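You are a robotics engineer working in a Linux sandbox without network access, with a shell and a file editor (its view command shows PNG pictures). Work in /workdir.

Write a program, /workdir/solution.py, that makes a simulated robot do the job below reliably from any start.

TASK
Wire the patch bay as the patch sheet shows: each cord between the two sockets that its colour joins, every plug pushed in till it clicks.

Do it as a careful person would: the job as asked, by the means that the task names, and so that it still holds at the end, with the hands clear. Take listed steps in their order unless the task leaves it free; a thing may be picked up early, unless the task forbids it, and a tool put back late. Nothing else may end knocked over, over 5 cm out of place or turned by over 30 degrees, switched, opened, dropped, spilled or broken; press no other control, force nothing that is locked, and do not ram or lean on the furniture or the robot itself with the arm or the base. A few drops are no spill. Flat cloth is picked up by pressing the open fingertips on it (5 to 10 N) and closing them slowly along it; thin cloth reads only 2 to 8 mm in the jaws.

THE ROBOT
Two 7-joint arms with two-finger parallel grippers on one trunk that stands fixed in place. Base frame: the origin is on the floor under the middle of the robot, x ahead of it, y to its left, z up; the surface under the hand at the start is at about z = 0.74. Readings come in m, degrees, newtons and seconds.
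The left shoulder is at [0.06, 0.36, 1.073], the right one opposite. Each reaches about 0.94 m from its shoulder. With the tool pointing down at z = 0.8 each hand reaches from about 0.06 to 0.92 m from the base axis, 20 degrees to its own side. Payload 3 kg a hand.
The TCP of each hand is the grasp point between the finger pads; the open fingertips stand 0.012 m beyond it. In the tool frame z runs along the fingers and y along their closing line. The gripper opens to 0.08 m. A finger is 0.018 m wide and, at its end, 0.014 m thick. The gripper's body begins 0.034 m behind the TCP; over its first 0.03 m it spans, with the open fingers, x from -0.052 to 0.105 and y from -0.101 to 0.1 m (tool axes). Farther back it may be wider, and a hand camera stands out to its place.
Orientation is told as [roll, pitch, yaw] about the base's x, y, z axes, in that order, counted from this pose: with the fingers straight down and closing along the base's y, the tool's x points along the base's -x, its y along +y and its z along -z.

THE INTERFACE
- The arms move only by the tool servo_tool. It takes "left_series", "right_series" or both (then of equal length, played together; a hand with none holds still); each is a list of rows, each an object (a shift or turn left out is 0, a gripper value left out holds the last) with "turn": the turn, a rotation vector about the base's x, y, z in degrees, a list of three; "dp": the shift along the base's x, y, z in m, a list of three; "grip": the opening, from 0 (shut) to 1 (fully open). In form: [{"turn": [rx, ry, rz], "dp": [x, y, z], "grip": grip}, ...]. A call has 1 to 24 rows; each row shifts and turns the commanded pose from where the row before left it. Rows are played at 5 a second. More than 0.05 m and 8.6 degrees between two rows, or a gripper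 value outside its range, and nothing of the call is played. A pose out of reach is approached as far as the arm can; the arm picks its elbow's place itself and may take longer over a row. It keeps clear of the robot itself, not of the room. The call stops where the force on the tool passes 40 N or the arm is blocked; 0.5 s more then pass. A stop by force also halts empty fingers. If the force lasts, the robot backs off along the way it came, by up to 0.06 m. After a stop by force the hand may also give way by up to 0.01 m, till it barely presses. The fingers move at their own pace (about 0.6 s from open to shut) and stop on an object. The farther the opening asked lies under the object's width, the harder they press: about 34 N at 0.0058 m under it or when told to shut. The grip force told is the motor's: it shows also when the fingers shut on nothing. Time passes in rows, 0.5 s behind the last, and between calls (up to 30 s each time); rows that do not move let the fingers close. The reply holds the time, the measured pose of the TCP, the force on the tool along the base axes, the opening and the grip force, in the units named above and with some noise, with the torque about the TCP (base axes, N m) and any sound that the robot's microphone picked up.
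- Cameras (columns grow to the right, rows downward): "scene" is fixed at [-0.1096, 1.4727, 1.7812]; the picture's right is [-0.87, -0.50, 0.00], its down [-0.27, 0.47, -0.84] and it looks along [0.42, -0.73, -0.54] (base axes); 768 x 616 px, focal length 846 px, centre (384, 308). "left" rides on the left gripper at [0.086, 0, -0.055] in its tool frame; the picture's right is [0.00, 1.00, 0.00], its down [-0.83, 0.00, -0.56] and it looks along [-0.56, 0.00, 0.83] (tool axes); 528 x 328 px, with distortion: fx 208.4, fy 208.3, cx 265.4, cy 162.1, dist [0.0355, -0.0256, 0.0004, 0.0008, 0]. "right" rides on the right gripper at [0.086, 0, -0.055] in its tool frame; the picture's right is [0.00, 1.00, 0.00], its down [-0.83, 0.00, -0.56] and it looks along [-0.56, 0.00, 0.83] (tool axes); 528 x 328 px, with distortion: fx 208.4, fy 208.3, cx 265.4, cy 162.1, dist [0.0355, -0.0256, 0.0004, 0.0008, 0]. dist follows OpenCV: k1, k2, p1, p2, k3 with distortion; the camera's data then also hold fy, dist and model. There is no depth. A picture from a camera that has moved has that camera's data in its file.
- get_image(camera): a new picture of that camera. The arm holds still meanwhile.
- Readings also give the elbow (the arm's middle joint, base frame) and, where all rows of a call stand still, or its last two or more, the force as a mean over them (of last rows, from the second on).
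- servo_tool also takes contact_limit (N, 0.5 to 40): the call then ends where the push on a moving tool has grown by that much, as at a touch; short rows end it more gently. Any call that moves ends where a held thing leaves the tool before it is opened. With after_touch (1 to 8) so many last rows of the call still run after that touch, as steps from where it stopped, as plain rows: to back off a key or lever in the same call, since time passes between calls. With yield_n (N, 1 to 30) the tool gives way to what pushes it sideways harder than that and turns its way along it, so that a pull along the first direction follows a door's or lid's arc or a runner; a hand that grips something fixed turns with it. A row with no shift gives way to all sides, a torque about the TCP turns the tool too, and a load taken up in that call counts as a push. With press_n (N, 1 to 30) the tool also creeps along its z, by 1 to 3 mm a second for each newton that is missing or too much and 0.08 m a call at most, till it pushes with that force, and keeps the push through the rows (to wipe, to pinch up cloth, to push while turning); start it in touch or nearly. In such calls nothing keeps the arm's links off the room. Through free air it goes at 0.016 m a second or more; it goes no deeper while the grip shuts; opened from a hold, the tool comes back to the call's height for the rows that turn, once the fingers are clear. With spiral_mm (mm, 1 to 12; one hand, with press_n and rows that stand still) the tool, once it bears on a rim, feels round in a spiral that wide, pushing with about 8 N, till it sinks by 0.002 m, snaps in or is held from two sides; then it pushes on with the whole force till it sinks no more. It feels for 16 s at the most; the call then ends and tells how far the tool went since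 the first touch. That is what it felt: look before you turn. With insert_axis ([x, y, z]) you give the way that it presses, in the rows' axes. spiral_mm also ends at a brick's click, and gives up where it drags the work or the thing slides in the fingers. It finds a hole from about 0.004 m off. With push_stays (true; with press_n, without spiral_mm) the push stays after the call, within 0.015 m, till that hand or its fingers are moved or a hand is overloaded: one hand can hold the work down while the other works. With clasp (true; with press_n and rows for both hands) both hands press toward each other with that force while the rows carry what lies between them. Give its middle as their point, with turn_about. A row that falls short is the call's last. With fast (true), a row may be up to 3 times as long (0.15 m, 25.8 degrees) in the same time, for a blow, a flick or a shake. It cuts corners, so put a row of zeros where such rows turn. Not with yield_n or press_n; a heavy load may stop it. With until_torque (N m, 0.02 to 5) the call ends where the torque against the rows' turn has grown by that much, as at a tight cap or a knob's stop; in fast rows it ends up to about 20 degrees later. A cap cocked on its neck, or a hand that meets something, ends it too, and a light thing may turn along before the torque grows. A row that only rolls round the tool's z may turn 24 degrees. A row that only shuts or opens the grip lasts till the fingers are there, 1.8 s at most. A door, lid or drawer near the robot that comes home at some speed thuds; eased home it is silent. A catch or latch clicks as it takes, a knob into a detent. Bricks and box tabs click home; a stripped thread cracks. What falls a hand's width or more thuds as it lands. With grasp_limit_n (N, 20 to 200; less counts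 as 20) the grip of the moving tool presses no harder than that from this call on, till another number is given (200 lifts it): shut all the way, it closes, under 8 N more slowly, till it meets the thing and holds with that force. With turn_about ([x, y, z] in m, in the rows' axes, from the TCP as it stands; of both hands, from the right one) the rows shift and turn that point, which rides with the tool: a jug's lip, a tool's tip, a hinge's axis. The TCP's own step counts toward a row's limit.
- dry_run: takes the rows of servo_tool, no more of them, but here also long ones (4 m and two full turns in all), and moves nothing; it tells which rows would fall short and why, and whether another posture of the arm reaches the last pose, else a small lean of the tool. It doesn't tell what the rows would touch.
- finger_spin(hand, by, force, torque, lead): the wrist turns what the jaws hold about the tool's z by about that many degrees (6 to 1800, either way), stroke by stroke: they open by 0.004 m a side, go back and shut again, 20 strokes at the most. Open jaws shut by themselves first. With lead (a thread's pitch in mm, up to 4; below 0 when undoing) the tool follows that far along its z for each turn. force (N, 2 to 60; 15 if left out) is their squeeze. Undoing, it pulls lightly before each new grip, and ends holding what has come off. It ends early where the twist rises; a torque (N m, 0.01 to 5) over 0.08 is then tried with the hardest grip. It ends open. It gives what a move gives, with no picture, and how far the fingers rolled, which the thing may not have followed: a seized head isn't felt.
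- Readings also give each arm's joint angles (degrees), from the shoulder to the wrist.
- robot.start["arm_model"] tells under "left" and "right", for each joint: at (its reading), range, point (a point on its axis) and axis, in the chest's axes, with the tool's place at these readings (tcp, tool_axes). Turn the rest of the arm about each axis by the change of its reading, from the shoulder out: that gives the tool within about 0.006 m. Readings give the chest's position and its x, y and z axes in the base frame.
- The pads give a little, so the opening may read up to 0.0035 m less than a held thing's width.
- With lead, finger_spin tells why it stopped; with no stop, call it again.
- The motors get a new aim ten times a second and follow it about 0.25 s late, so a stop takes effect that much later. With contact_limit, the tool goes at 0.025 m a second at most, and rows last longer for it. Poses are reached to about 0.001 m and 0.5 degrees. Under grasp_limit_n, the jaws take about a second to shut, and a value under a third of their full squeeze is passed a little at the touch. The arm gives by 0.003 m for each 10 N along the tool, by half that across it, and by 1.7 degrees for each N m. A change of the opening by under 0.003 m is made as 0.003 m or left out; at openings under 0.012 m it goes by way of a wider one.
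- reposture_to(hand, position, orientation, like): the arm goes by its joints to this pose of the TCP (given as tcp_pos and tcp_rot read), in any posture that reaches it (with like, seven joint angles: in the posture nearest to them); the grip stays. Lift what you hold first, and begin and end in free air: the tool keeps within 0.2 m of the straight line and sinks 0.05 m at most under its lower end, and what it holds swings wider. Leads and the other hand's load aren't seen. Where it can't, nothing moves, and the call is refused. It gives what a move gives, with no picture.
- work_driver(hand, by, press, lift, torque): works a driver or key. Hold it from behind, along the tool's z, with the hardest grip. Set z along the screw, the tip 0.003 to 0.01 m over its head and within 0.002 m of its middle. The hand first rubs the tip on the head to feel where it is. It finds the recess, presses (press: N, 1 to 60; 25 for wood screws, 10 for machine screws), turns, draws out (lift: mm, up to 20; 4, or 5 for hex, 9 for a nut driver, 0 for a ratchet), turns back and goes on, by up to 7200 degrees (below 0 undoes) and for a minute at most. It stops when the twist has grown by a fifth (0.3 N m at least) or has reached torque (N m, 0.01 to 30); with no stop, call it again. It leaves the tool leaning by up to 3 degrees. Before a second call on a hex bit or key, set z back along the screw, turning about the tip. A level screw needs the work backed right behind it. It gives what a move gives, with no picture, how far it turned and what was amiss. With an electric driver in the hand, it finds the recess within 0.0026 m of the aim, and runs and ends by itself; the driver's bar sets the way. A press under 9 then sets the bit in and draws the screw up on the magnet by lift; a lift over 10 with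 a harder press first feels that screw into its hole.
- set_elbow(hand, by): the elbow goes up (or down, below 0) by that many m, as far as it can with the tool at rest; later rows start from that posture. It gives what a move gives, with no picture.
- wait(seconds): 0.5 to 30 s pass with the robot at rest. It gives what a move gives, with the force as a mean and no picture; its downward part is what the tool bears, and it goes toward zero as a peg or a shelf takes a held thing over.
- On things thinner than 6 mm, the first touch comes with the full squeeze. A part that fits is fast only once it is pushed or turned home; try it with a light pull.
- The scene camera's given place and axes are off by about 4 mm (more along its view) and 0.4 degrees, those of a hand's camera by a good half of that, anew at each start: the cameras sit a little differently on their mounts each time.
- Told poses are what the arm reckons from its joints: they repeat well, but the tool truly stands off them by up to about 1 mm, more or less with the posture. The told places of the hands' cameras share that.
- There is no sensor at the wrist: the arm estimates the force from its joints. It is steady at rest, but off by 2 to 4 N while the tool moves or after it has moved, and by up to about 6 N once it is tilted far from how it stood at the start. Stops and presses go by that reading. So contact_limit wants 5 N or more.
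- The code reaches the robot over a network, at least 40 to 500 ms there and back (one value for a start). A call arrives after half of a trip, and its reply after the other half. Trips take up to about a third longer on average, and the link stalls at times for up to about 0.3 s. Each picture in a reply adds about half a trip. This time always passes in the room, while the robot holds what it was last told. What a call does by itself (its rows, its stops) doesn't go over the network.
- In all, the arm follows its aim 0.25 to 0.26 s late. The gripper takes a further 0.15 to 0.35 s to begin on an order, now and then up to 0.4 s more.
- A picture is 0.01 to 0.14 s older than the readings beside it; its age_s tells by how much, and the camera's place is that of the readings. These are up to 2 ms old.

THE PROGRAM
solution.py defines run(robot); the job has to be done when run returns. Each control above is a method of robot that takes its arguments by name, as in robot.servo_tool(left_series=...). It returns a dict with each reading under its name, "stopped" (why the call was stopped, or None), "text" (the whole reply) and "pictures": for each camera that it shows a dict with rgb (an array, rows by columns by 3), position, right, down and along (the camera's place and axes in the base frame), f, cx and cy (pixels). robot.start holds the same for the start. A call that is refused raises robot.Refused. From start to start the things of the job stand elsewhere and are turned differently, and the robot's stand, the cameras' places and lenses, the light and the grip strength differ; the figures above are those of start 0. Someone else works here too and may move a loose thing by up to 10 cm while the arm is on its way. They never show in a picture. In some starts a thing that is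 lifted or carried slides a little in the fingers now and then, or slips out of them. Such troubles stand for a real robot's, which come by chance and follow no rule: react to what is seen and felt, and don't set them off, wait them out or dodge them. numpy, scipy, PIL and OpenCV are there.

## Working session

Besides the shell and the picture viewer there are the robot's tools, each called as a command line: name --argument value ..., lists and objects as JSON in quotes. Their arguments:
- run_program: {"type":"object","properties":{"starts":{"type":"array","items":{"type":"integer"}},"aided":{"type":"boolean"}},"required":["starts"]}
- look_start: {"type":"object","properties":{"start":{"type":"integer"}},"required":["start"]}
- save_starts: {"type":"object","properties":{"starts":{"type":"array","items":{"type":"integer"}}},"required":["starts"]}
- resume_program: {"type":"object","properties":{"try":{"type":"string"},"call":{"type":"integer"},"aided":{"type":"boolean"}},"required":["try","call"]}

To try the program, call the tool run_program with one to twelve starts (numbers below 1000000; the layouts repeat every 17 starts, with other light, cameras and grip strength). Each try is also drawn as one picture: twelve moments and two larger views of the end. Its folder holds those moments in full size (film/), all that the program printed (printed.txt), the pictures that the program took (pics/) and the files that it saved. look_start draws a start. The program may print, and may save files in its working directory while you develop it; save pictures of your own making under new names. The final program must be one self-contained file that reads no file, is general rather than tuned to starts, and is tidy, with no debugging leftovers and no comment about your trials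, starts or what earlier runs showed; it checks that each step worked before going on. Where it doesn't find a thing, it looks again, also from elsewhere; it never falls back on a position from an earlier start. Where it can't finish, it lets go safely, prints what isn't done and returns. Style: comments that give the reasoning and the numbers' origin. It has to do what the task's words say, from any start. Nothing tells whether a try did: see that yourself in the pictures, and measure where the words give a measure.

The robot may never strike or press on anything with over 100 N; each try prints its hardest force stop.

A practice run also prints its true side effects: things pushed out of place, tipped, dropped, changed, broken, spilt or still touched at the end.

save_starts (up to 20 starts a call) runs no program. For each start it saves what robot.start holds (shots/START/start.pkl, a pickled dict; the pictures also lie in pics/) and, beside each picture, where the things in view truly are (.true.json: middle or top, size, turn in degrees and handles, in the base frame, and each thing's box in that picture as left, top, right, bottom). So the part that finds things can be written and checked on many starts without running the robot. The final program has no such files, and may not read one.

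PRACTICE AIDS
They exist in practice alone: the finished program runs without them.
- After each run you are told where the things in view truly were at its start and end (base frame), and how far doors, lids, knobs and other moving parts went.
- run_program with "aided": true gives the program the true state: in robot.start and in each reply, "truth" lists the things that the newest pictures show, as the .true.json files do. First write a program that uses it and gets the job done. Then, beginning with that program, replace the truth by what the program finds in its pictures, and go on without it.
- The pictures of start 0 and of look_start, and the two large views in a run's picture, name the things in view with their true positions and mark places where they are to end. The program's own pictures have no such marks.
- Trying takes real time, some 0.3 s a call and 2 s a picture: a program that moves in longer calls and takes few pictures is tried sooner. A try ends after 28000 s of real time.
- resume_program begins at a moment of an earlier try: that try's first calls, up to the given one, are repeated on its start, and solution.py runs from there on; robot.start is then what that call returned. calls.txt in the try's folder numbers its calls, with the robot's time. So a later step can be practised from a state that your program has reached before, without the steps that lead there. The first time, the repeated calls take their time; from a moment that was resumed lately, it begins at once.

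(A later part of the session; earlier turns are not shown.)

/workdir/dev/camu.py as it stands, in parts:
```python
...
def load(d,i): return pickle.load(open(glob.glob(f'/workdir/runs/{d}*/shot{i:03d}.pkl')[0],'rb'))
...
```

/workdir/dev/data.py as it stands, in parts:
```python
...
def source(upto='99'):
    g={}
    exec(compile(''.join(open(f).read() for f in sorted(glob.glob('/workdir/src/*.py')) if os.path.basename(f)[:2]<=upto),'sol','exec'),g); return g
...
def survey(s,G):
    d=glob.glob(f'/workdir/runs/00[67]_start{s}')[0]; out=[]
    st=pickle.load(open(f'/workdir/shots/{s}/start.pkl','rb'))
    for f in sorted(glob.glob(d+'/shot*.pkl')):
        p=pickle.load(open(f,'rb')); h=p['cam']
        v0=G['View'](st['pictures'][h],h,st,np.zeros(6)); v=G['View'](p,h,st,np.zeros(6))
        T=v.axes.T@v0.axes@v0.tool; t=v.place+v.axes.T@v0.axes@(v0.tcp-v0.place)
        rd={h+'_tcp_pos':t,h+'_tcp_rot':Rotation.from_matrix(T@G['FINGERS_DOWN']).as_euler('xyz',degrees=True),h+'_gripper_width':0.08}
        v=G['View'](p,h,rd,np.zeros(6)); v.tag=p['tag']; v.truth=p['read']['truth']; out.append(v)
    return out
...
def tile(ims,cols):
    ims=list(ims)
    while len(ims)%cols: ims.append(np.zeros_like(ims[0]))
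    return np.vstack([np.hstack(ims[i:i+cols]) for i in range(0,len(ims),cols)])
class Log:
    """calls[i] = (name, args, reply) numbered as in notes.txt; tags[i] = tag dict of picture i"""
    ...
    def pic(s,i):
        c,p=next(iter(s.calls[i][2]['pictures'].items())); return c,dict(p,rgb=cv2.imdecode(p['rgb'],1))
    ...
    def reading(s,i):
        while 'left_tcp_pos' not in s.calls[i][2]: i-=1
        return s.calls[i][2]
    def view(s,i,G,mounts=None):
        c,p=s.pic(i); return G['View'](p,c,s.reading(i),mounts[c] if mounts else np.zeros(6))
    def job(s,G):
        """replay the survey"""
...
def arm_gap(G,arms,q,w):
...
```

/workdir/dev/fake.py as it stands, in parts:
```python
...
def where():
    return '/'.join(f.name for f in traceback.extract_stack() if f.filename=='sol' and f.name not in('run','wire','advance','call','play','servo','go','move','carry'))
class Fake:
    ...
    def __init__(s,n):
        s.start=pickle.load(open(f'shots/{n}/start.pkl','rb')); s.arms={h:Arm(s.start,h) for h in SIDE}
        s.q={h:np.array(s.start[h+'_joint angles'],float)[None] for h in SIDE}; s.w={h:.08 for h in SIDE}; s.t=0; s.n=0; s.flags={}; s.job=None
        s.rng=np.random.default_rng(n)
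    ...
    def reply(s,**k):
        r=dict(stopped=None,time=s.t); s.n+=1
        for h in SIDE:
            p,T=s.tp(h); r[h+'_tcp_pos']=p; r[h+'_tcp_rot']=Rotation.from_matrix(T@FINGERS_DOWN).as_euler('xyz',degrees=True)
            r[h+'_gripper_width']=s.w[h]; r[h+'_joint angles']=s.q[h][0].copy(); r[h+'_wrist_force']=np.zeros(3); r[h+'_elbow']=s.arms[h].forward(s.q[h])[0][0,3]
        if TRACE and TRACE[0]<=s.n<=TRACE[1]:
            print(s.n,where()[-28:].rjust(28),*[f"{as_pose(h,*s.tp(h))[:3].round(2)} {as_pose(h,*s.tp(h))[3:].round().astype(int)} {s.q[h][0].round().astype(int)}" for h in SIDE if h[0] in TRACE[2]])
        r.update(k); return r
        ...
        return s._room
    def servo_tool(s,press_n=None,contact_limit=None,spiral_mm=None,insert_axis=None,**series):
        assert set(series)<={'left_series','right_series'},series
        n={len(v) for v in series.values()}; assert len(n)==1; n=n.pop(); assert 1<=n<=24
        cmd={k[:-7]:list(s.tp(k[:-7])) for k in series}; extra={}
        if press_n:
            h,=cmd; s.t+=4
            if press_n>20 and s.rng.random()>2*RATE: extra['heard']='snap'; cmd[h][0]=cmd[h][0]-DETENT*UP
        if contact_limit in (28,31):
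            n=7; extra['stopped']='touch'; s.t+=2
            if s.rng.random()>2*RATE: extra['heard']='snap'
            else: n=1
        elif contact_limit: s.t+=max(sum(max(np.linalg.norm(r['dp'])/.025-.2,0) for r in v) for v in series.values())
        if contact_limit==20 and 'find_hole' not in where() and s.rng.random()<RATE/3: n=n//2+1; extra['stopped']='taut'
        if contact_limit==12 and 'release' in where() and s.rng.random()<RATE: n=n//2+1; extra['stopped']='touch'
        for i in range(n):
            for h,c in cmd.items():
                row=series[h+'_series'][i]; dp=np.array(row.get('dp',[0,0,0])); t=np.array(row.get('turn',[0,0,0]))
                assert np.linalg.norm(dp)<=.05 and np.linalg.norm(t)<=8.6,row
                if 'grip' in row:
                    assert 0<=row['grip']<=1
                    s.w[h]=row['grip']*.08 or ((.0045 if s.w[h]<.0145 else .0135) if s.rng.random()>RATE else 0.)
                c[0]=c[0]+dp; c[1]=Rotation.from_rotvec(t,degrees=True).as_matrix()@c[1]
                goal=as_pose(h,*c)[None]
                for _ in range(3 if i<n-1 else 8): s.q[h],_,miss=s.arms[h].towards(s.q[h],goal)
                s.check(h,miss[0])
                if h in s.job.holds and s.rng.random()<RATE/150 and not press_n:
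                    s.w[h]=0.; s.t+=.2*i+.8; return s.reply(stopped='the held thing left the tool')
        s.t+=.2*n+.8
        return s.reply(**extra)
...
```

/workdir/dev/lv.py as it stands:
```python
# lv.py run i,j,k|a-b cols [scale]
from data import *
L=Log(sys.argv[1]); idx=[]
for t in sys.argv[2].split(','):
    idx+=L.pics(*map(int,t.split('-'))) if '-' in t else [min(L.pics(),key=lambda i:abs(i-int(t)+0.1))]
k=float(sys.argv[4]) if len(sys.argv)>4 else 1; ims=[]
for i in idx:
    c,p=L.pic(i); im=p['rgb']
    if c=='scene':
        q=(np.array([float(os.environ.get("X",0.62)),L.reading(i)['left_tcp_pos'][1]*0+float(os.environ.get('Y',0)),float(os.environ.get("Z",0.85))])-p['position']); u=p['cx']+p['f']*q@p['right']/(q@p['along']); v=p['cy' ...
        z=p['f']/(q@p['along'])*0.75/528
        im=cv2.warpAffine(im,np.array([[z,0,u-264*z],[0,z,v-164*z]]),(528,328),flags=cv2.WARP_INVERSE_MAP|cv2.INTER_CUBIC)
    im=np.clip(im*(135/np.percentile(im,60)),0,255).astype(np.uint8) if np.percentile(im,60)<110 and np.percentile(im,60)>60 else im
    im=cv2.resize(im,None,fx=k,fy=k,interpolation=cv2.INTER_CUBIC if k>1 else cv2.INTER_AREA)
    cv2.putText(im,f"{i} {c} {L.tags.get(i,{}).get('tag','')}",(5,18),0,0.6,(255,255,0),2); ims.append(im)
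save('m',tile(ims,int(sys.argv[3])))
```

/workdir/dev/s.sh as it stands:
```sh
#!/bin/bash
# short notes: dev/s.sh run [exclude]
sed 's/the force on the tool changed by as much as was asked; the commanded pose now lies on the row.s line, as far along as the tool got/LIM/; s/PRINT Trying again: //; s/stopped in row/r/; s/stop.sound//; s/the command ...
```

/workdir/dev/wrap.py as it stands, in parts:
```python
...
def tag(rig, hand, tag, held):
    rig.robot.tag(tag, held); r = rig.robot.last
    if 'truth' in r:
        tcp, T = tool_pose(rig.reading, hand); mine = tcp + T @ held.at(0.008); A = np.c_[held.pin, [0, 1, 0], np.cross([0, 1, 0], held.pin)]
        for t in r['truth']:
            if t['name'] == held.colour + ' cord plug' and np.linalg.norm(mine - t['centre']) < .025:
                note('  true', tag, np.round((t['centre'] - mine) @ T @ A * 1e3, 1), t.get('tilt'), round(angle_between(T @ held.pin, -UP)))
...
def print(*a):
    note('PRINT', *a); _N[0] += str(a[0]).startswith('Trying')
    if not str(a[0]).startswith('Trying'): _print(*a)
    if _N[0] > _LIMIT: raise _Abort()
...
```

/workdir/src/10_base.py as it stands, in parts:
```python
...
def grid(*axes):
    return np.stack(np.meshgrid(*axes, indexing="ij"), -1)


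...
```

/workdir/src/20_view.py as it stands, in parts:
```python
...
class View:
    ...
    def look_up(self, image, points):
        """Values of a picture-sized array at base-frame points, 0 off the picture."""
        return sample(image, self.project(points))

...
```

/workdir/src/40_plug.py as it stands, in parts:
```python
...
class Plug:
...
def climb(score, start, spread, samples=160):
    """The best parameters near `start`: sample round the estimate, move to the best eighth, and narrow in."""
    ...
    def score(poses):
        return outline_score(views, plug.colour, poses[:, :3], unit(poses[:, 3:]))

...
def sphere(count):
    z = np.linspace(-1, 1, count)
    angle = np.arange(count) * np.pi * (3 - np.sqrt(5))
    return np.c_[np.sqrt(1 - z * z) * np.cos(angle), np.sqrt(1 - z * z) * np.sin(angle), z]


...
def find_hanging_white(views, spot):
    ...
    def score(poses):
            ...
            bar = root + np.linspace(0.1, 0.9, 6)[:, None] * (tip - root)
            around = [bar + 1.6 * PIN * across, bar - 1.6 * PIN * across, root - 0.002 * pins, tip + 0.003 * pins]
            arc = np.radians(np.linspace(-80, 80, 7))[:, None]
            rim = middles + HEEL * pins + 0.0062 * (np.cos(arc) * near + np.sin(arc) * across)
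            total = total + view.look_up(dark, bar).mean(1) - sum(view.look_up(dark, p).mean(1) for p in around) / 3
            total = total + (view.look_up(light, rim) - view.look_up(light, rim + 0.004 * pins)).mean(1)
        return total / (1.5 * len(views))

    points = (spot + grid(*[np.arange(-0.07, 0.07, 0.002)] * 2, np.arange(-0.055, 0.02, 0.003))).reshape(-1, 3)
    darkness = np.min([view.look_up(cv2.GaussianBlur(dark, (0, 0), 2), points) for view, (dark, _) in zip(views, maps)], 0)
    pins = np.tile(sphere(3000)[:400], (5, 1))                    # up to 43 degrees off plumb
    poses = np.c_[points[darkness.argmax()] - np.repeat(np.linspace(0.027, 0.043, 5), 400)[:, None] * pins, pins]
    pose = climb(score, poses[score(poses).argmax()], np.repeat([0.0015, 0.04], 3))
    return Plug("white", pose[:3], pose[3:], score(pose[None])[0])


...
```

View /workdir/v/m.png

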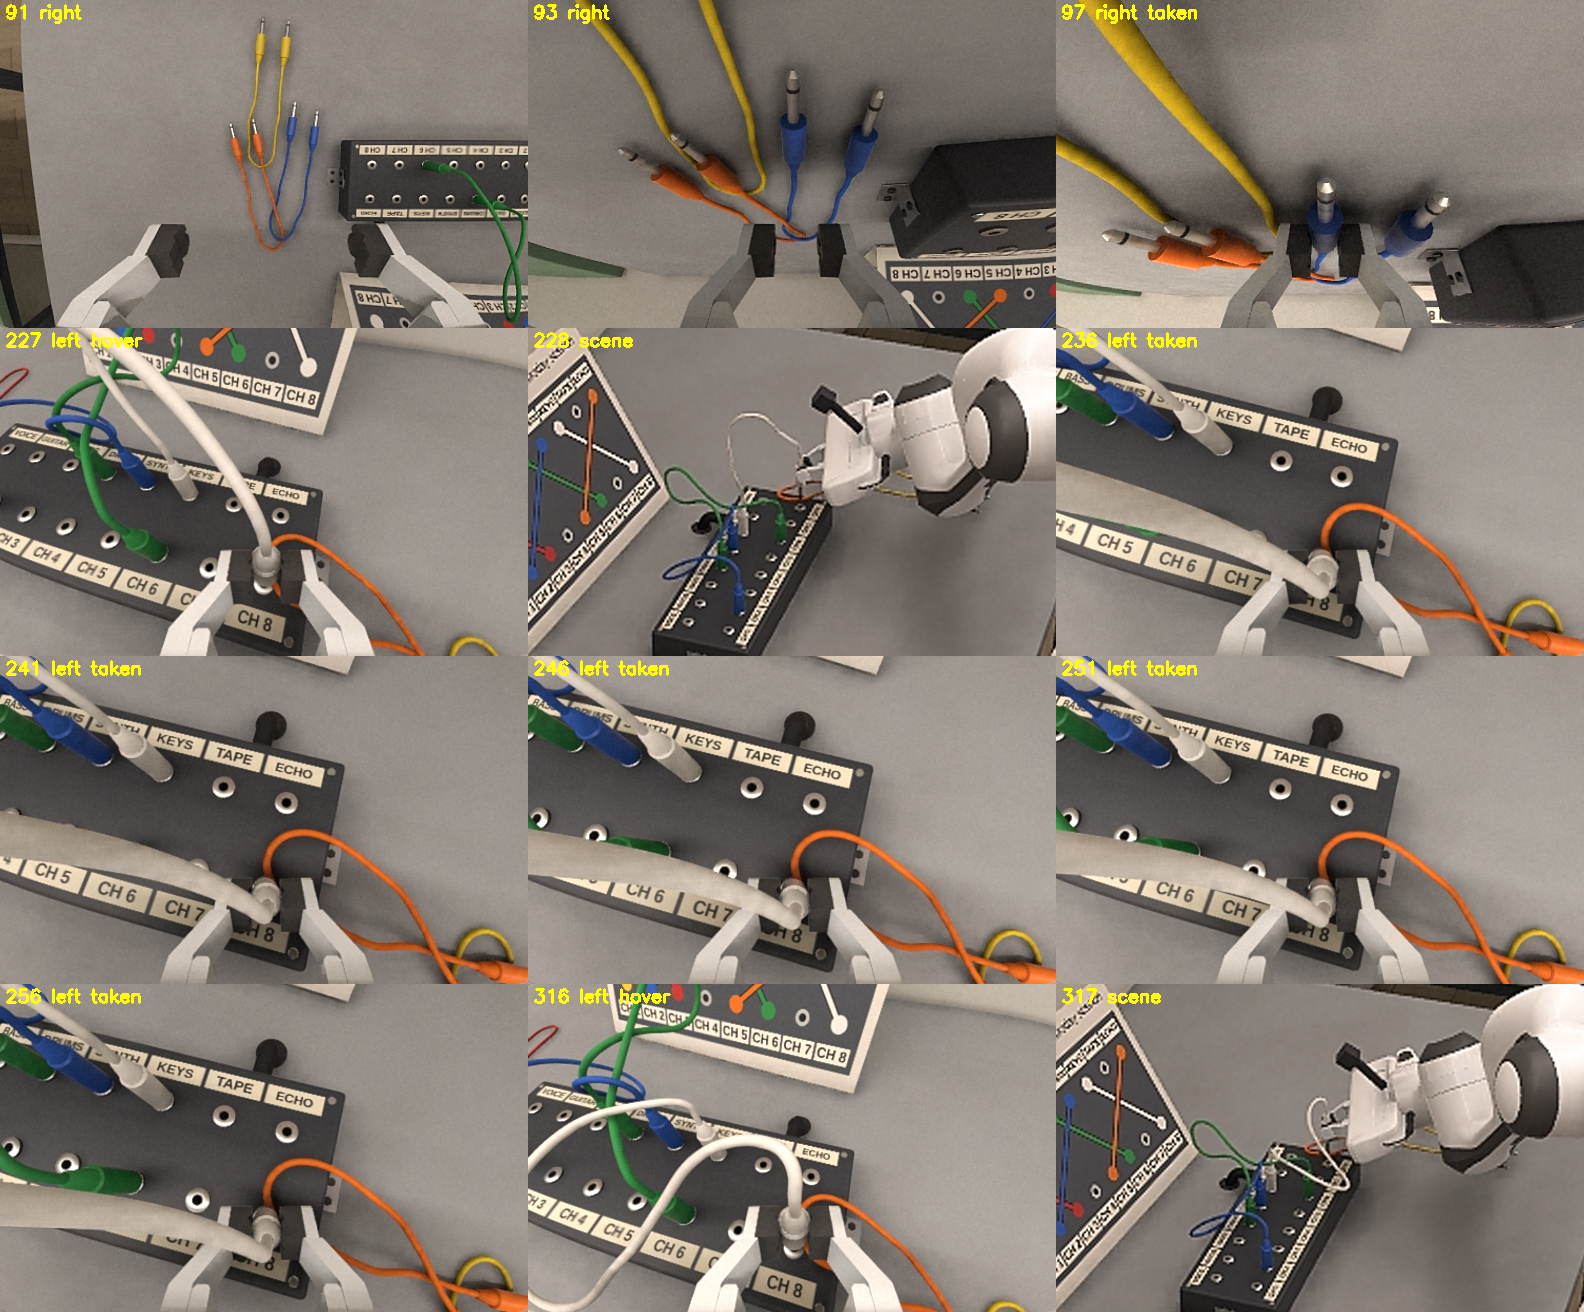

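```bash
cd /workdir && cat > dev/gaps.py <<'EOF'
# gaps.py run... : model gap at every reading where the arms are close, with the force on both tools
from data import *
G=source()
for run in sys.argv[1:]:
    L=Log(run); st=L.calls[0][2]; arms={h:G['Arm'](st,h) for h in G['SIDE']}; out=[]
    for i,(n,k,r) in enumerate(L.calls):
        if n!='servo_tool': continue
        if np.linalg.norm(np.subtract(r['left_tcp_pos'],r['right_tcp_pos']))>.45: continue
        g=arm_gap(G,arms,{h:r[h+'_joint angles'] for h in arms},{h:r[h+'_gripper_width'] for h in arms})
        if g[0]<float(os.environ.get('GAP',0)):
            h=[x[:-7] for x in k if x.endswith('series')]
            P=[G['as_pose'](x,*G['tool_pose'](r,x)) for x in arms]
            print(run[-2:],i,''.join(x[0] for x in h),'%.3f'%g[0],g[1],'F',[int(np.linalg.norm(r[x+'_wrist_force'])) for x in arms],*[f"{p[:3].round(2)}{p[3:5].round().astype(int)}" for p in P])
EOF
GAP=0.005 python dev/gaps.py 021_start44 021_start43 021_start45 021_start46 020_start31 | cut -c1-130
```

```text
44 193 r 0.000 rplate F [1, 1] [0.4  0.05 1.17][-215  -14] [ 0.49 -0.09  0.94][110 -25]
44 286 l 0.004 arms F [3, 1] [ 0.46 -0.08  0.81][-127   59] [ 0.51 -0.12  1.17][-60 -34]
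44 288 l 0.004 arms F [2, 1] [ 0.46 -0.08  0.81][-127   59] [ 0.51 -0.12  1.17][-60 -34]
44 391 l -0.006 lwrist F [2, 3] [0.5  0.03 0.98][-110  -16] [ 0.55 -0.06  1.17][  0 -34]
44 407 l -0.000 lwrist F [3, 19] [0.51 0.04 0.98][-109  -15] [0.51 0.   1.17][ 59 -34]
44 473 r -0.002 rplate F [18, 2] [ 0.46 -0.06  1.17][-94  -5] [ 0.49 -0.09  0.93][110 -25]
44 479 r -0.005 rwrist F [1, 1] [ 0.45 -0.07  1.17][-95  -6] [ 0.41 -0.07  0.98][ 55 -15]
44 528 r -0.007 rplate F [11, 2] [ 0.46 -0.07  1.17][-94  -6] [ 0.49 -0.08  0.93][110 -25]
44 534 r -0.005 rwrist F [1, 1] [ 0.45 -0.07  1.17][-95  -6] [ 0.41 -0.08  0.98][ 55 -15]
44 544 r -0.010 rplate F [1, 2] [0.4  0.05 1.17][-215   -6] [ 0.49 -0.09  0.94][110 -25]
44 582 r 0.002 rplate F [1, 0] [0.4  0.05 1.17][-215  -14] [ 0.49 -0.09  0.94][110 -25]
44 604 r -0.002 rplate F [1, 1] [0.4  0.05 1.17][-215  -14] [ 0.49 -0.09  0.93][110 -25]
43 199 r -0.005 rplate F [1, 0] [0.35 0.05 1.17][-215  -22] [ 0.44 -0.09  0.94][110 -25]
43 205 r 0.004 hands F [0, 2] [0.35 0.05 1.17][-215  -22] [ 0.36 -0.08  0.98][ 55 -15]
43 215 r -0.002 rplate F [1, 2] [ 0.34 -0.03  1.17][-155  -22] [ 0.44 -0.09  0.93][109 -25]
43 224 r 0.005 rplate F [1, 2] [ 0.34 -0.03  1.17][-155  -22] [ 0.42 -0.    0.81][-81  54]
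43 226 r 0.005 rplate F [1, 2] [ 0.34 -0.03  1.17][-155  -22] [ 0.42 -0.    0.81][-82  54]
43 480 r -0.002 rplate F [0, 2] [ 0.39 -0.03  1.17][ 30 -10] [ 0.41 -0.07  0.94][ 55 -25]
43 483 r -0.003 rplate F [1, 2] [ 0.41 -0.02  1.17][ 31 -11] [ 0.45 -0.08  0.93][ 84 -25]
43 484 r -0.014 rplate F [1, 1] [ 0.41 -0.02  1.17][ 31 -11] [ 0.45 -0.08  0.95][ 84 -21]
43 544 l -0.003 lwrist F [1, 1] [0.36 0.02 0.98][-55 -15] [0.4  0.02 1.17][95 -6]
45 51 r -0.019 rplate F [3, 2] [0.5  0.07 1.17][ 60 -22] [ 0.49 -0.09  0.93][110 -25]
45 336 r -0.007 rplate F [2, 1] [0.5  0.07 1.17][ 60 -14] [ 0.49 -0.09  0.94][110 -25]
46 49 r 0.000 rplate F [0, 1] [0.5  0.14 1.17][ 60 -15] [ 0.49 -0.01  0.93][110 -25]
31 48 r -0.008 rplate F [1, 2] [0.5  0.07 1.17][ 60 -14] [ 0.49 -0.08  0.94][110 -25]
31 188 r 0.002 rplate F [16, 2] [ 0.41 -0.06  1.17][-94  -6] [ 0.44 -0.09  0.93][110 -25]
31 194 r -0.004 rwrist F [2, 2] [ 0.4  -0.07  1.17][-95  -6] [ 0.36 -0.07  0.98][ 55 -15]
31 448 r 0.004 rplate F [1, 2] [0.5  0.07 1.17][60 -6] [ 0.49 -0.08  0.94][110 -25]
```

```bash
cd /workdir && grep -h "hanging" runs/021_start44/notes.txt | sed -n 7,60p | sed -E 's/([0-9]\.[0-9]{2})[0-9]+/\1/g' | cut -c1-130; python dev/lv.py 021_start44 385-392,401-406,455-460,512-517 4 0.75
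```

```text
#198 t483 hanging (([-11.5 -3.0 -10.2], [-0.02 -0.00 -0.99], 0.76))
#198 t483 hanging (([-11.0 -2.6 -10.7], [-0.05 0.00 -0.99], 0.79))
#283 t694 hanging (([-1.8 -35.1 -9.9], [0.05 -0.23 -0.97], 0.75))
#283 t694 hanging (([-1.7 -35.1 -10.0], [0.04 -0.24 -0.96], 0.73))
#373 t918 hanging (([3.3 -38.2 9.1], [0.53 0.00 -0.84], 0.74))
#373 t918 hanging (([3.3 -38.4 8.9], [0.53 0.01 -0.84], 0.69))
#390 t958 hanging (([36.6 26.9 5.3], [0.19 -0.63 -0.74], 0.48))
#390 t958 hanging (([36.7 25.9 5.6], [0.21 -0.62 -0.75], 0.43))
#390 t958 PRINT Trying again: the white plug was not seen hanging still.
#406 t998 hanging (([16.2 65.8 1.3], [0.19 -0.69 -0.69], 0.50))
#406 t998 hanging (([13.7 53.5 8.9], [0.23 -0.39 -0.88], 0.40))
#406 t998 PRINT Trying again: the white plug was not seen hanging still.
#423 t1045 hanging (([9.2 -48.5 -7.5], [0.51 -0.08 -0.85], 0.83))
#423 t1045 hanging (([8.9 -48.2 -7.4], [0.52 -0.07 -0.84], 0.83))
#460 t1128 hanging (([-72.3 -84.6 -23.8], [-0.00 0.47 -0.87], 0.00))
#460 t1128 hanging (([-62.1 57.8 49.7], [0.34 0.47 -0.81], 0.21))
#460 t1128 PRINT Trying again: the white plug was not seen hanging still.
#478 t1173 hanging (([-56.2 -49.7 -33.5], [-0.51 -0.60 -0.60], 0.02))
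#478 t1173 hanging (([-81.9 -80.0 -24.0], [0.35 0.29 -0.88], 0.01))
#478 t1173 PRINT Trying again: the white plug was not seen hanging still.
#517 t1257 hanging (([-6.4 9.2 19.5], [-0.04 0.70 -0.70], 0.38))
#517 t1257 hanging (([6.3 49.4 30.4], [-0.32 -0.34 -0.88], 0.34))
#517 t1257 PRINT Trying again: the white plug was not seen hanging still.
#533 t1298 hanging (([-30.2 -3.9 13.0], [0.37 0.09 -0.92], 0.37))
#533 t1298 hanging (([-44.7 -29.3 29.4], [0.54 0.24 -0.80], 0.76))
#533 t1298 PRINT Trying again: the white plug was not seen hanging still.
#549 t1339 hanging (([-3.7 8.4 24.6], [0.00 0.69 -0.72], 0.42))
#549 t1339 hanging (([-3.6 8.5 24.9], [0.00 0.69 -0.72], 0.45))
#549 t1339 PRINT Trying again: the white plug was not seen hanging still.
#587 t1417 hanging (([-55.3 -18.9 29.0], [-0.45 -0.42 -0.78], 0.58))
#587 t1417 hanging (([-55.2 -18.9 29.0], [-0.45 -0.41 -0.78], 0.59))
#609 t1474 hanging (([-59.2 -23.6 36.9], [-0.45 0.10 -0.88], 0.47))
#609 t1474 hanging (([-60.6 -30.6 41.5], [-0.33 0.31 -0.88], 0.34))
#609 t1474 PRINT Trying again: the white plug was not seen hanging still.
```

View /workdir/v/m.png

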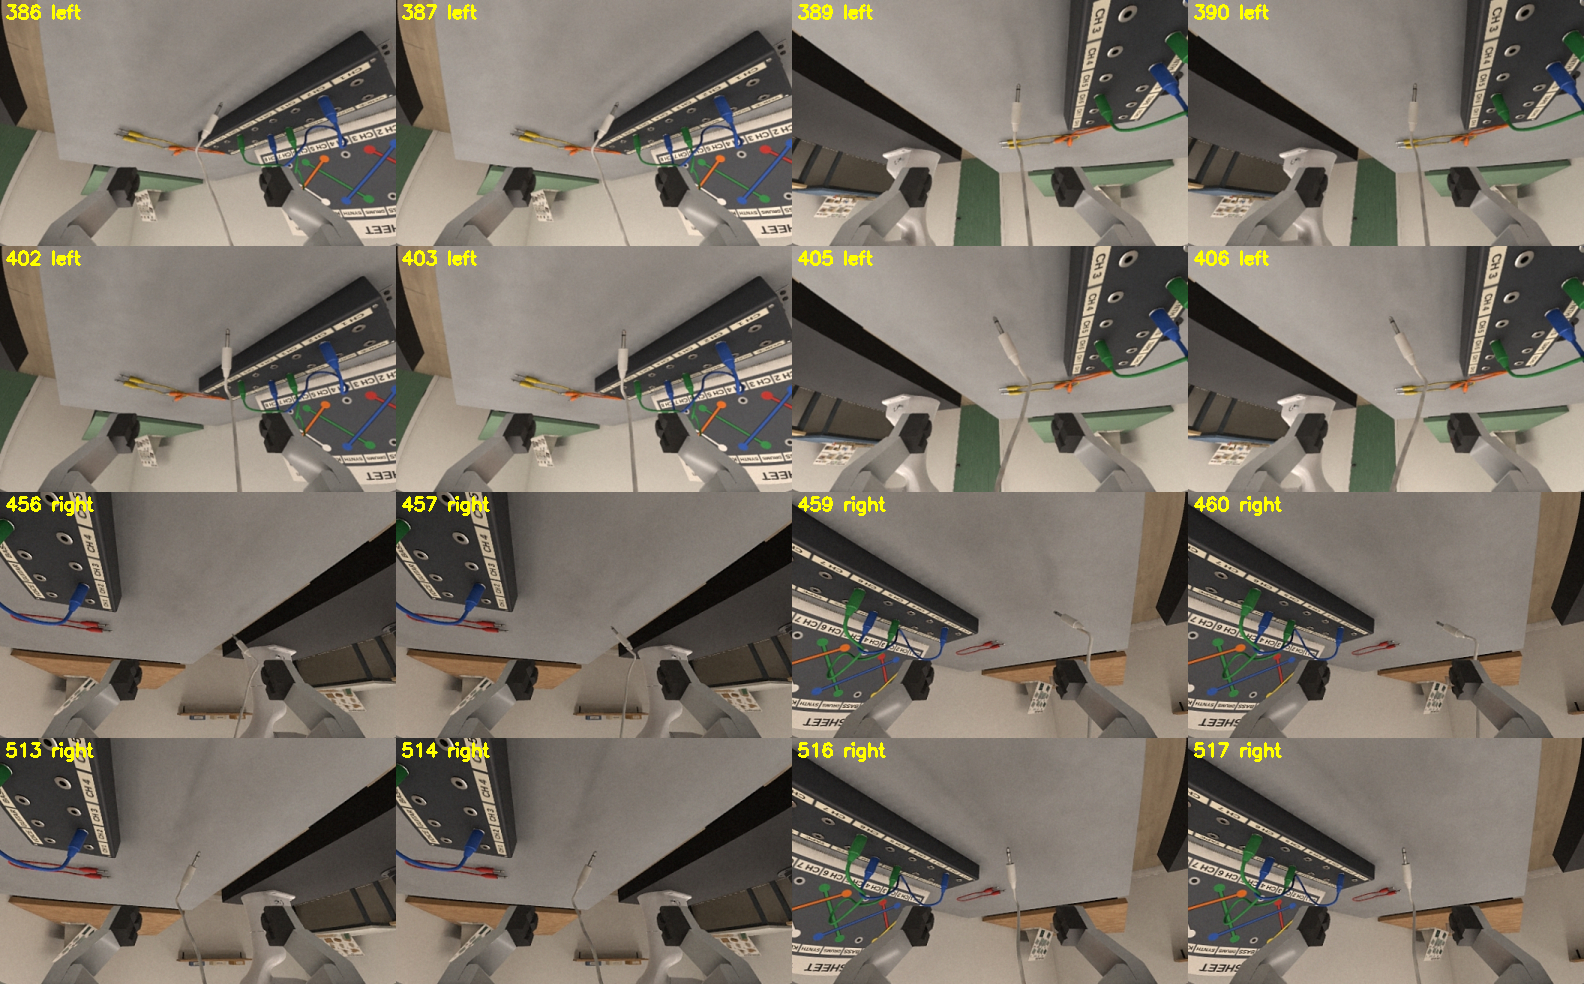

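```bash
cd /workdir && cat >> dev/data.py <<'EOF'
def state(run,G,L=None):
    """(bay, sheet, mounts, wiring) of a run, cached"""
    f=f'/workdir/dev/cache/{run}.pkl'; os.makedirs('/workdir/dev/cache',exist_ok=True)
    if not os.path.exists(f):
        G['note']=lambda*a:0; j=(L or Log(run)).job(G)
        pickle.dump((j.bay.origin,j.bay.yaw,j.sheet.__dict__,j.rig.mounts,j.wiring),open(f,'wb'))
    o,y,sd,m,w=pickle.load(open(f,'rb')); s=G['Sheet'].__new__(G['Sheet']); s.__dict__.update(sd)
    return G['Bay'](*o,y),s,m,w
def notes(run):
    import re
    return [(int(m[1]),m[2]) for l in open(f'/workdir/runs/{run}/notes.txt') if (m:=re.match(r'#(\d+) t\d+ (.*)',l))]
EOF
cat > dev/cache.py <<'EOF'
from data import *
G=source()
for r in sys.argv[1:]:
    try: state(r,G)
    except Exception as e: print(r,repr(e))
EOF
ls runs | grep -E "^02[01]" | tr '\n' ' '; export OMP_NUM_THREADS=1; time (python dev/cache.py $(ls runs | grep ^021) & python dev/cache.py $(ls runs | grep ^020); wait)
```

```text
020_start29 020_start30 020_start31 020_start32 020_start33 020_start34 020_start35 020_start36 020_start37 020_start38 020_start39 020_start40 021_start41 021_start42 021_start43 021_start44 021_start45 021_start46 021_start47 021_start48 021_start49 021_start50 021_start51 021_start54 
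real	0m48.349s
user	1m32.202s
sys	0m3.109s
```

```bash
cd /workdir && cat > dev/whites.py <<'EOF'
# collect the white hanging picture sets of runs 020, 021
from data import *
G=source(); out=[]
for run in sorted(os.listdir('runs')):
    if run[:3] not in('020','021'): continue
    L=Log(run); bay,sheet,m,w=state(run,G); N=notes(run); colour=None; seen=set()
    for i,t in N:
        if t.startswith('pick '): colour=t.split()[1]
        if t.startswith('hanging') and colour=='white' and i not in seen:
            seen.add(i); idx=L.pics(i-6,i)[-4:]; h=L.pic(idx[0])[0]
            # spot: where the look poses aim
            r=L.reading(idx[0]); p,T=G['tool_pose'](r,h); spot=p+T@(0.23*G['CAMERA_ALONG']+G['CAMERA_AT'])-.02*G['UP']
            out.append((run,i,spot,[(L.pic(j)[1],h,{k:v for k,v in L.reading(j).items() if k!='pictures'}) for j in idx]))
pickle.dump(out,open('dev/whites.pkl','wb')); print(len(out))
EOF
cat > dev/wtest.py <<'EOF'
from data import *
import time
G=source(); D=pickle.load(open('dev/whites.pkl','rb')); res=[]; ims=[]
for run,i,spot,pics in D:
    bay,sheet,m,w=state(run,G); V=[G['View'](p,h,r,m[h]) for p,h,r in pics]
    for v in V: G['add_evidence'](v,bay,sheet)
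    t=time.time(); P=[G['find_hanging_white']([V[k],V[2+k]],spot) for k in(0,1)]; t=time.time()-t
    d=np.linalg.norm(P[0].middle-P[1].middle)
    print(run[-2:],i,'%.2f %.2f'%(P[0].score,P[1].score),'d %.1f'%(d*1e3),((P[0].middle-spot)*1e3).round(),'tilt %.0f'%G['angle_between'](P[0].pin,[0,0,-1]),'t %.1f'%t,'' if min(P[0].score,P[1].score)>.45 and d<.0035 else 'FAIL')
EOF
python dev/whites.py && python dev/wtest.py | tee /tmp/w0.txt
```

```text
37
29 188 0.66 0.61 d 2.4 [ -8.  -6. -11.] tilt 2 t 0.1 
31 292 0.78 0.76 d 0.2 [ -7.   1. -12.] tilt 2 t 0.1 
31 315 0.80 0.83 d 2.1 [-11.   0. -15.] tilt 5 t 0.1 
32 259 0.77 0.76 d 0.5 [  3.  11. -12.] tilt 3 t 0.1 
33 199 0.84 0.80 d 0.4 [ -0.  10. -12.] tilt 3 t 0.1 
34 235 0.69 0.71 d 0.6 [ -7.  -2. -15.] tilt 2 t 0.1 
35 225 0.70 0.67 d 0.1 [-10.  -0. -11.] tilt 2 t 0.1 
36 172 0.70 0.68 d 1.3 [ 1. 12. -9.] tilt 3 t 0.1 
37 258 0.70 0.71 d 0.1 [ -9.  -6. -10.] tilt 2 t 0.1 
38 190 0.71 0.72 d 0.8 [  3.  11. -13.] tilt 3 t 0.1 
39 247 0.63 0.63 d 2.0 [ 1. 27. -7.] tilt 4 t 0.1 
39 270 0.70 0.70 d 0.3 [  3. -41.  -2.] tilt 18 t 0.1 
40 202 0.72 0.72 d 0.8 [ -0.   9. -11.] tilt 3 t 0.1 
41 206 0.67 0.72 d 0.7 [ -2.  10. -12.] tilt 3 t 0.1 
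42 240 0.57 0.56 d 0.2 [  3.   8. -11.] tilt 5 t 0.1 
43 280 0.67 0.67 d 0.3 [ -8.  -3. -11.] tilt 3 t 0.1 
44 198 0.77 0.79 d 0.8 [-10.  -3. -11.] tilt 1 t 0.1 
44 283 0.76 0.73 d 0.1 [ -2. -34.  -9.] tilt 14 t 0.1 
44 373 0.74 0.69 d 0.4 [  4. -38.  10.] tilt 32 t 0.1 
44 390 0.48 0.44 d 1.1 [36. 26.  5.] tilt 42 t 0.1 FAIL
44 406 0.40 0.40 d 30.3 [31. 49.  8.] tilt 19 t 0.1 FAIL
44 423 0.83 0.84 d 0.5 [  9. -48.  -8.] tilt 32 t 0.1 
44 460 0.01 0.27 d 125.9 [-70. -55. -20.] tilt 27 t 0.1 FAIL
44 478 0.03 0.02 d 41.4 [-53. -47. -31.] tilt 51 t 0.1 FAIL
44 517 0.39 0.34 d 44.2 [-5.  9. 20.] tilt 45 t 0.1 FAIL
44 533 0.46 0.76 d 32.5 [-35.  -6.   9.] tilt 37 t 0.1 FAIL
44 549 0.43 0.47 d 44.8 [-3. 10. 24.] tilt 44 t 0.1 FAIL
44 587 0.59 0.60 d 0.2 [-54. -18.  29.] tilt 38 t 0.1 
44 609 0.37 0.34 d 10.8 [-60. -30.  41.] tilt 28 t 0.1 FAIL
45 171 0.60 0.58 d 1.2 [ -0.  11. -10.] tilt 3 t 0.1 
46 179 0.67 0.73 d 0.5 [-1. 10. -9.] tilt 4 t 0.1 
48 234 0.71 0.66 d 0.4 [-11.   1. -12.] tilt 2 t 0.1 
49 351 0.82 0.78 d 0.5 [ -9.  -4. -10.] tilt 3 t 0.1 
49 373 0.65 0.73 d 0.3 [-13.  -2. -12.] tilt 8 t 0.1 
50 262 0.67 0.66 d 0.3 [  2.  11. -12.] tilt 3 t 0.1 
51 248 0.82 0.75 d 0.9 [  3.  12. -16.] tilt 4 t 0.1 
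54 231 0.87 0.84 d 0.3 [ -7.  -0. -13.] tilt 3 t 0.1 
```

```bash
cd /workdir && python - <<'EOF'
s=open('src/40_plug.py').read()
old=s[s.index("    points = (spot + grid(*[np.arange(-0.07"):s.index('    return Plug("white", pose[:3]')]
new='''    # Where both pictures are dark the pin may be. Behind a kink in the cord it hangs up to 65 degrees off plumb.
    points = spot + grid(*[np.arange(-0.09, 0.09, 0.003)] * 2, np.arange(-0.055, 0.06, 0.003))
    darkness = np.min([view.look_up(cv2.GaussianBlur(dark, (0, 0), 2), points) for view, (dark, _) in zip(views, maps)], 0)
    peaks = np.where(darkness == ndimage.maximum_filter(darkness, 7), darkness, 0)
    pins, fits = np.tile(sphere(3000)[:870], (5, 1)), []
    for point in points.reshape(-1, 3)[np.argsort(-peaks.ravel())[:5]]:
        poses = np.c_[point - np.repeat(np.linspace(0.027, 0.043, 5), 870)[:, None] * pins, pins]
        fits.append(climb(score, poses[score(poses).argmax()], np.repeat([0.0015, 0.04], 3)))
    pose = fits[score(np.array(fits)).argmax()]
'''
open('src/40_plug.py','w').write(s.replace(old,new))
EOF
python dev/wtest.py | tee /tmp/w1.txt
```

```text
29 188 0.66 0.61 d 1.3 [ -8.  -6. -11.] tilt 2 t 0.4 
31 292 0.78 0.76 d 0.1 [ -7.   1. -12.] tilt 2 t 0.4 
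31 315 0.79 0.83 d 0.9 [-11.   2. -17.] tilt 4 t 0.4 
32 259 0.77 0.76 d 0.4 [  3.  11. -12.] tilt 3 t 0.4 
33 199 0.84 0.80 d 0.4 [ -0.  10. -12.] tilt 3 t 0.4 
34 235 0.69 0.71 d 0.6 [ -7.  -2. -15.] tilt 2 t 0.4 
35 225 0.70 0.67 d 0.1 [-10.  -0. -11.] tilt 2 t 0.4 
36 172 0.70 0.68 d 1.3 [ 1. 12. -9.] tilt 3 t 0.4 
37 258 0.70 0.71 d 0.1 [ -9.  -6. -10.] tilt 2 t 0.4 
38 190 0.71 0.72 d 0.9 [  3.  11. -13.] tilt 3 t 0.4 
39 247 0.63 0.63 d 2.0 [ 1. 27. -7.] tilt 4 t 0.4 
39 270 0.70 0.70 d 0.3 [  3. -41.  -2.] tilt 18 t 0.4 
40 202 0.72 0.72 d 0.8 [ -0.   9. -11.] tilt 3 t 0.4 
41 206 0.67 0.72 d 0.7 [ -2.  10. -12.] tilt 2 t 0.4 
42 240 0.57 0.56 d 0.3 [  3.   8. -11.] tilt 4 t 0.4 
43 280 0.68 0.67 d 0.3 [ -8.  -3. -11.] tilt 3 t 0.4 
44 198 0.77 0.79 d 0.8 [-10.  -3. -11.] tilt 1 t 0.4 
44 283 0.76 0.73 d 0.1 [ -2. -34.  -9.] tilt 14 t 0.4 
44 373 0.74 0.69 d 0.1 [  4. -38.  10.] tilt 32 t 0.4 
44 390 0.48 0.48 d 0.8 [36. 31. -6.] tilt 60 t 0.4 
44 406 0.51 0.53 d 2.0 [17. 65.  2.] tilt 45 t 0.4 
44 423 0.83 0.84 d 0.5 [  9. -48.  -8.] tilt 32 t 0.4 
44 460 0.21 0.32 d 35.1 [-99.  62.  47.] tilt 60 t 0.4 FAIL
44 478 0.31 0.14 d 113.5 [-102.  -16.   50.] tilt 24 t 0.4 FAIL
44 517 0.46 0.45 d 7.8 [-12.  -2.  15.] tilt 60 t 0.4 FAIL
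44 533 0.40 0.76 d 39.1 [-51.   5.  14.] tilt 53 t 0.4 FAIL
44 549 0.43 0.35 d 12.4 [-3. 10. 24.] tilt 44 t 0.4 FAIL
44 587 0.51 0.47 d 0.5 [-65. -62.  22.] tilt 57 t 0.4 
44 609 0.62 0.60 d 0.5 [-57. -12.  28.] tilt 41 t 0.4 
45 171 0.60 0.58 d 1.0 [-0. 11. -9.] tilt 4 t 0.4 
46 179 0.67 0.73 d 0.6 [-1. 10. -9.] tilt 4 t 0.4 
48 234 0.72 0.66 d 0.6 [-11.   1. -12.] tilt 2 t 0.4 
49 351 0.82 0.78 d 0.6 [ -9.  -4. -10.] tilt 3 t 0.5 
49 373 0.65 0.73 d 0.3 [-13.  -2. -12.] tilt 8 t 0.5 
50 262 0.67 0.66 d 0.2 [  2.  11. -12.] tilt 3 t 0.4 
51 248 0.82 0.75 d 1.2 [  3.  12. -16.] tilt 4 t 0.4 
54 231 0.87 0.84 d 0.2 [ -7.  -0. -13.] tilt 3 t 0.4 
```

```bash
cd /workdir && cat runs/0{18,19,20,21}_*/notes.txt | grep -E " push | press 30" | awk '{k=$3" "$4; s=($0 ~ /snap/)?"snap":"-"; c[k" "s]++} END{for(i in c) print i,c[i]}' | sort; for r in $(ls runs | grep -E "^0(19|20|21)"); do grep -E " plan | push | press 30|click" runs/$r/notes.txt | awk -v r=$r '/ plan /{if(f)print r,line; line=$1" "$4" "$5$6; f=0} / push /{line=line" "int($5*1000)(($0~/snap/)?"S":""); if($4>=1)f=1} /press 30/{line=line" w"(($0~/snap/)?"S":"")} END{if(f)print r,line}'; done
```

```text
press 30 - 5
press 30 snap 4
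push 0 - 17
push 0 snap 241
push 1 - 9
push 1 snap 8
push 3 - 5
push 4 - 5
020_start32 #272 white (0,5) 12 2 wS
020_start34 #313 yellow (0,1) 7 0S
020_start37 #98 green (1,5) 3 -1S
020_start37 #192 blue (1,1) 2 -2S
020_start38 #202 white (0,5) 13 11 wS
021_start41 #369 red (0,0) 7 -3S
021_start42 #472 orange (1,4) 0 -1 w 7 -3
021_start42 #556 orange (1,4) 1 5S
021_start43 #99 green (0,3) 1 -2S
021_start44 #145 blue (0,4) 5 0S
021_start44 #226 white (1,7) 2 5 w 8 6
021_start44 #315 white (1,7) 0 6 w 9 6
021_start45 #182 white (0,5) -1 -11 wS
021_start49 #163 blue (0,4) 2 8 w 8 8
021_start49 #219 blue (0,4) 0 8 w 8 9
021_start50 #275 white (0,5) -6 -12 wS
021_start54 #166 blue (0,4) 7 -1Scat: 'runs/018_*/notes.txt': No such file or directory
cat: 'runs/019_*/notes.txt': No such file or directory
grep: runs/019_start21/notes.txt: No such file or directory
```

```bash
cd /workdir && cat > dev/caught.py <<'EOF'
from data import *
G=source(); G['note']=lambda*a:0
for run in sys.argv[1:]:
    L=Log(run); bay,sheet,m,w=state(run,G); N=notes(run)
    for k,(i,t) in enumerate(N):
        if not t.startswith('pick '): continue
        colour=t.split()[1]; V=[L.view(j,G,m) for j in L.pics(1,i)[-2:]]
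        for v in V: G['add_evidence'](v,bay,sheet)
        tags=[j for j in sorted(L.tags) if j>i and L.tags[j]['tag']=='taken']
        if not tags or tags[0]>i+12: continue
        j=tags[0]; h=L.pic(j)[0]; p,T=G['tool_pose'](L.reading(j),h); tg=L.tags[j]
        plug=G['Plug'](colour,p+T@tg['middle'],T@tg['pin'])
        class R: cords=G['trace_cords'](*V)
        op=.028 if ' 0.028 ' in t else .021
        c=G['caught_cords'](R,plug,G['as_pose'](h,p,T)[None],op)[0]
        own=R.cords; per={}
        for col in own:
            class Q: cords={col:own[col]}
            n=G['caught_cords'](Q,plug,G['as_pose'](h,p,T)[None],op)[0]
            if n: per[col]=int(n)
        print(run[-2:],i,j,colour,per,flush=True)
EOF
export OMP_NUM_THREADS=1; (python dev/caught.py $(ls runs | grep ^021) > /tmp/c1.txt & python dev/caught.py $(ls runs | grep ^020) > /tmp/c2.txt; wait); cat /tmp/c1.txt /tmp/c2.txt | wc -l; cat /tmp/c1.txt /tmp/c2.txt | grep -v "{}"
```

```text
136
41 31 37 green {'red': 7, 'orange': 1, 'green': 4}
41 123 130 blue {'blue': 4}
41 186 193 white {'white': 3}
41 253 260 yellow {'yellow': 4}
41 406 412 orange {'orange': 3}
41 535 543 orange {'orange': 4}
42 31 39 green {'green': 3}
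42 127 135 blue {'blue': 4}
42 221 228 white {'white': 3}
42 291 298 yellow {'yellow': 3}
42 358 366 red {'red': 3}
42 422 430 orange {'orange': 3}
43 33 41 green {'green': 9}
43 161 167 blue {'blue': 2}
43 261 268 white {'white': 4}
43 322 329 yellow {'yellow': 4}
43 451 457 red {'red': 13}
43 562 570 red {'red': 1}
43 628 635 orange {'orange': 2}
44 31 39 green {'green': 4}
44 91 97 blue {'yellow': 1, 'blue': 7}
44 179 186 white {'white': 2}
44 441 449 white {'white': 6}
44 498 505 white {'white': 5}
44 568 574 white {'white': 3}
45 33 40 green {'green': 5}
45 91 98 blue {'blue': 4}
45 151 158 white {'white': 4}
45 221 228 yellow {'yellow': 4}
45 319 326 red {'red': 5}
45 376 383 orange {'orange': 4}
46 31 38 green {'green': 3}
46 94 102 blue {'blue': 6}
46 160 167 white {'white': 4}
46 234 241 yellow {'yellow': 3}
46 343 350 red {'red': 2}
46 403 410 orange {'orange': 4}
47 30 38 green {'green': 3}
48 32 39 green {'red': 4, 'orange': 1, 'green': 3}
48 96 102 blue {'blue': 5}
48 216 223 white {'white': 5}
48 276 283 yellow {'yellow': 3}
49 32 38 green {'green': 2}
49 110 116 blue {'blue': 2}
49 332 339 white {'white': 3}
49 414 421 yellow {'yellow': 3}
49 478 485 red {'red': 2}
49 537 544 orange {'orange': 4}
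50 31 39 green {'green': 3}
50 130 136 blue {'blue': 3}
50 243 250 white {'white': 3}
50 315 323 yellow {'yellow': 4}
50 384 391 red {'red': 4}
50 445 452 orange {'orange': 3}
51 30 38 green {'green': 3}
51 133 139 blue {'blue': 4}
51 228 235 white {'white': 3}
51 294 301 yellow {'yellow': 5}
51 357 364 red {'red': 7}
51 458 465 orange {'orange': 4}
54 29 35 green {'green': 3}
54 135 144 blue {'blue': 3}
54 211 218 white {'white': 3}
54 278 285 yellow {'yellow': 3}
54 351 358 red {'red': 3}
54 414 421 orange {'orange': 4}
29 31 38 green {'green': 2}
29 100 108 blue {'blue': 5}
29 168 176 white {'white': 3}
29 231 238 yellow {'yellow': 4}
29 310 317 red {'red': 3}
29 369 376 orange {'orange': 4}
30 30 38 green {'green': 2}
31 32 39 green {'red': 5, 'orange': 1, 'green': 2}
31 119 126 blue {'blue': 4}
31 137 143 blue {'blue': 5}
31 273 280 white {'white': 2}
31 370 378 yellow {'yellow': 4}
31 432 438 red {'red': 5}
31 496 503 orange {'orange': 5}
32 31 37 green {'green': 2}
32 146 152 blue {'blue': 3}
32 240 247 white {'white': 6}
32 311 318 yellow {'yellow': 1}
32 372 379 red {'red': 5}
32 463 471 orange {'orange': 4}
33 31 39 green {'green': 1}
33 91 97 blue {'blue': 3}
33 180 187 white {'white': 3}
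33 242 249 yellow {'yellow': 2}
33 312 319 red {'red': 5}
33 377 384 orange {'orange': 3}
34 32 40 green {'green': 3}
34 122 128 blue {'blue': 2}
34 216 223 white {'white': 2}
34 284 291 yellow {'yellow': 3}
34 349 356 red {'red': 5}
34 409 416 orange {'orange': 4}
35 30 37 green {'green': 5}
35 93 101 blue {'blue': 5}
35 206 213 white {'white': 2}
35 270 277 yellow {'yellow': 2}
35 335 342 red {'red': 3}
35 397 404 orange {'orange': 4}
36 32 39 green {'green': 4}
36 93 101 blue {'blue': 5}
36 155 162 white {'white': 3}
36 216 223 yellow {'yellow': 5}
36 293 300 red {'red': 4}
36 351 358 orange {'orange': 6}
37 30 38 green {'green': 3}
37 148 156 blue {'blue': 2}
37 240 247 white {'white': 7}
37 311 318 yellow {'yellow': 5}
37 373 379 yellow {'yellow': 14}
37 441 448 red {'red': 4}
37 518 525 orange {'orange': 5}
38 31 39 green {'green': 4}
38 96 104 blue {'blue': 4}
38 171 178 white {'white': 4}
38 244 252 yellow {'yellow': 4}
38 313 320 red {'red': 3}
38 379 387 orange {'orange': 3}
39 31 38 green {'green': 4}
39 158 166 blue {'blue': 3}
39 230 237 white {'white': 4}
39 318 325 yellow {'yellow': 5}
39 379 386 red {'red': 2}
39 437 444 orange {'orange': 2}
40 31 39 green {'green': 4}
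40 95 103 blue {'blue': 4}
40 184 191 white {'white': 3}
40 249 256 yellow {'yellow': 4}
40 309 316 red {'red': 4}
40 381 388 orange {'orange': 4}
```

```bash
cd /workdir && X=0.65 Y=0.0 Z=0.85 python dev/lv.py 021_start49 163-176,219-232,280-292 4 0.75; W=130 dev/s.sh 021_start49 | sed -n 7,36p
```

```text
#88 t197 push 0 -08 (-1.1, 1.8, 3) r 19 (left hand): LIM thudsnap
#94 t223 plan green (1, 5) right 165 -66 False 1.3
#101 t234 push 0 -08 (2.8, 2.5, 2) r 18 (right hand): LIM thudsnap
#110 t259 pick blue (0.852, 0.84) [0.432 -0.126 0.747] right [20.8 20.0 -0] 70 0.028 7.7 False
#126 t288 take left [-187.4 44.9 3.9] -74 0.018 6.09
#152 t357 take right [-63.9 81.5 11.5] -58 0.022 2.88
#163 t406 plan blue (0, 4) right -60 -58 False 1.43
#168 t415 push 0 0.0022 (-1.2, -1.8, 5.2) r 18 (right hand): LIM thud
#173 t423 push 1 0.0082 (0.5, 0.5, 4.3) r 12 (right hand): LIM thud
#178 t434 press 30 r 2 (right hand): it sank and bears again, or is held from two sides;  [0.001 0.001 -0 -0.300 0 -1.1] None
#183 t441 push 3 0.0082 (-0.5, -0.7, 3) r 13 (right hand): LIM thud
#188 t448 push 4 0.0082 (-0.4, 0.2, 1.5) r 13 (right hand): LIM thud
#188 t448 the blue plug did not click.
#208 t515 take right [-58.2 82.6 17.5] -58 0.021 3.16
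#219 t565 plan blue (0, 4) right -60 -58 False 1.43
#232 t586 push 0 02 (0, -0.3, 1.8) r 17 (right hand): LIM thud
#237 t593 push 1 0.0082 (-0.9, 0, 3.8) r 13 (right hand): LIM thud
#242 t606 press 30 r 2 (right hand): it sank and bears again, or is held from two sides;  [0 -0.001 -0 -0 0.900 -0.100] None
#247 t612 push 3 0.0082 (-0.6, -0.7, 1.9) r 12 (right hand): LIM thud
#252 t619 push 4 0.0092 (0.5, -1.2, 2) r 13 (right hand): LIM thud
#252 t619 the blue plug did not click.
#272 t686 take right [-55.6 84.1 20.0] -58 0.021 3.36
#283 t736 plan blue (0, 4) right -60 -58 False 1.43
#298 t758 push 0 -0.0038 (-6.6, -2.9, 22.1) None thudsnap
#304 t786 plan blue (1, 1) left -165 -74 False 1.85
#317 t804    r 5 (left hand): LIM None
#317 t804 ease [-6.5 -0.200 -11.7]
#318 t810 press 10 r 2 (left hand): it sank and bears again, or is held from two sides;  [-0.001 0 -0.005 1.3 -0 1.5] None
#323 t820 push 0 02 (-1.2, 0.5, 1.3) r 18 (left hand): LIM thudsnap
#332 t843 pick white (0.881, 0.855) [0.399 0.508 0.747] left [-164.0 -24.0 0] -66 0.028 3.33 False
```

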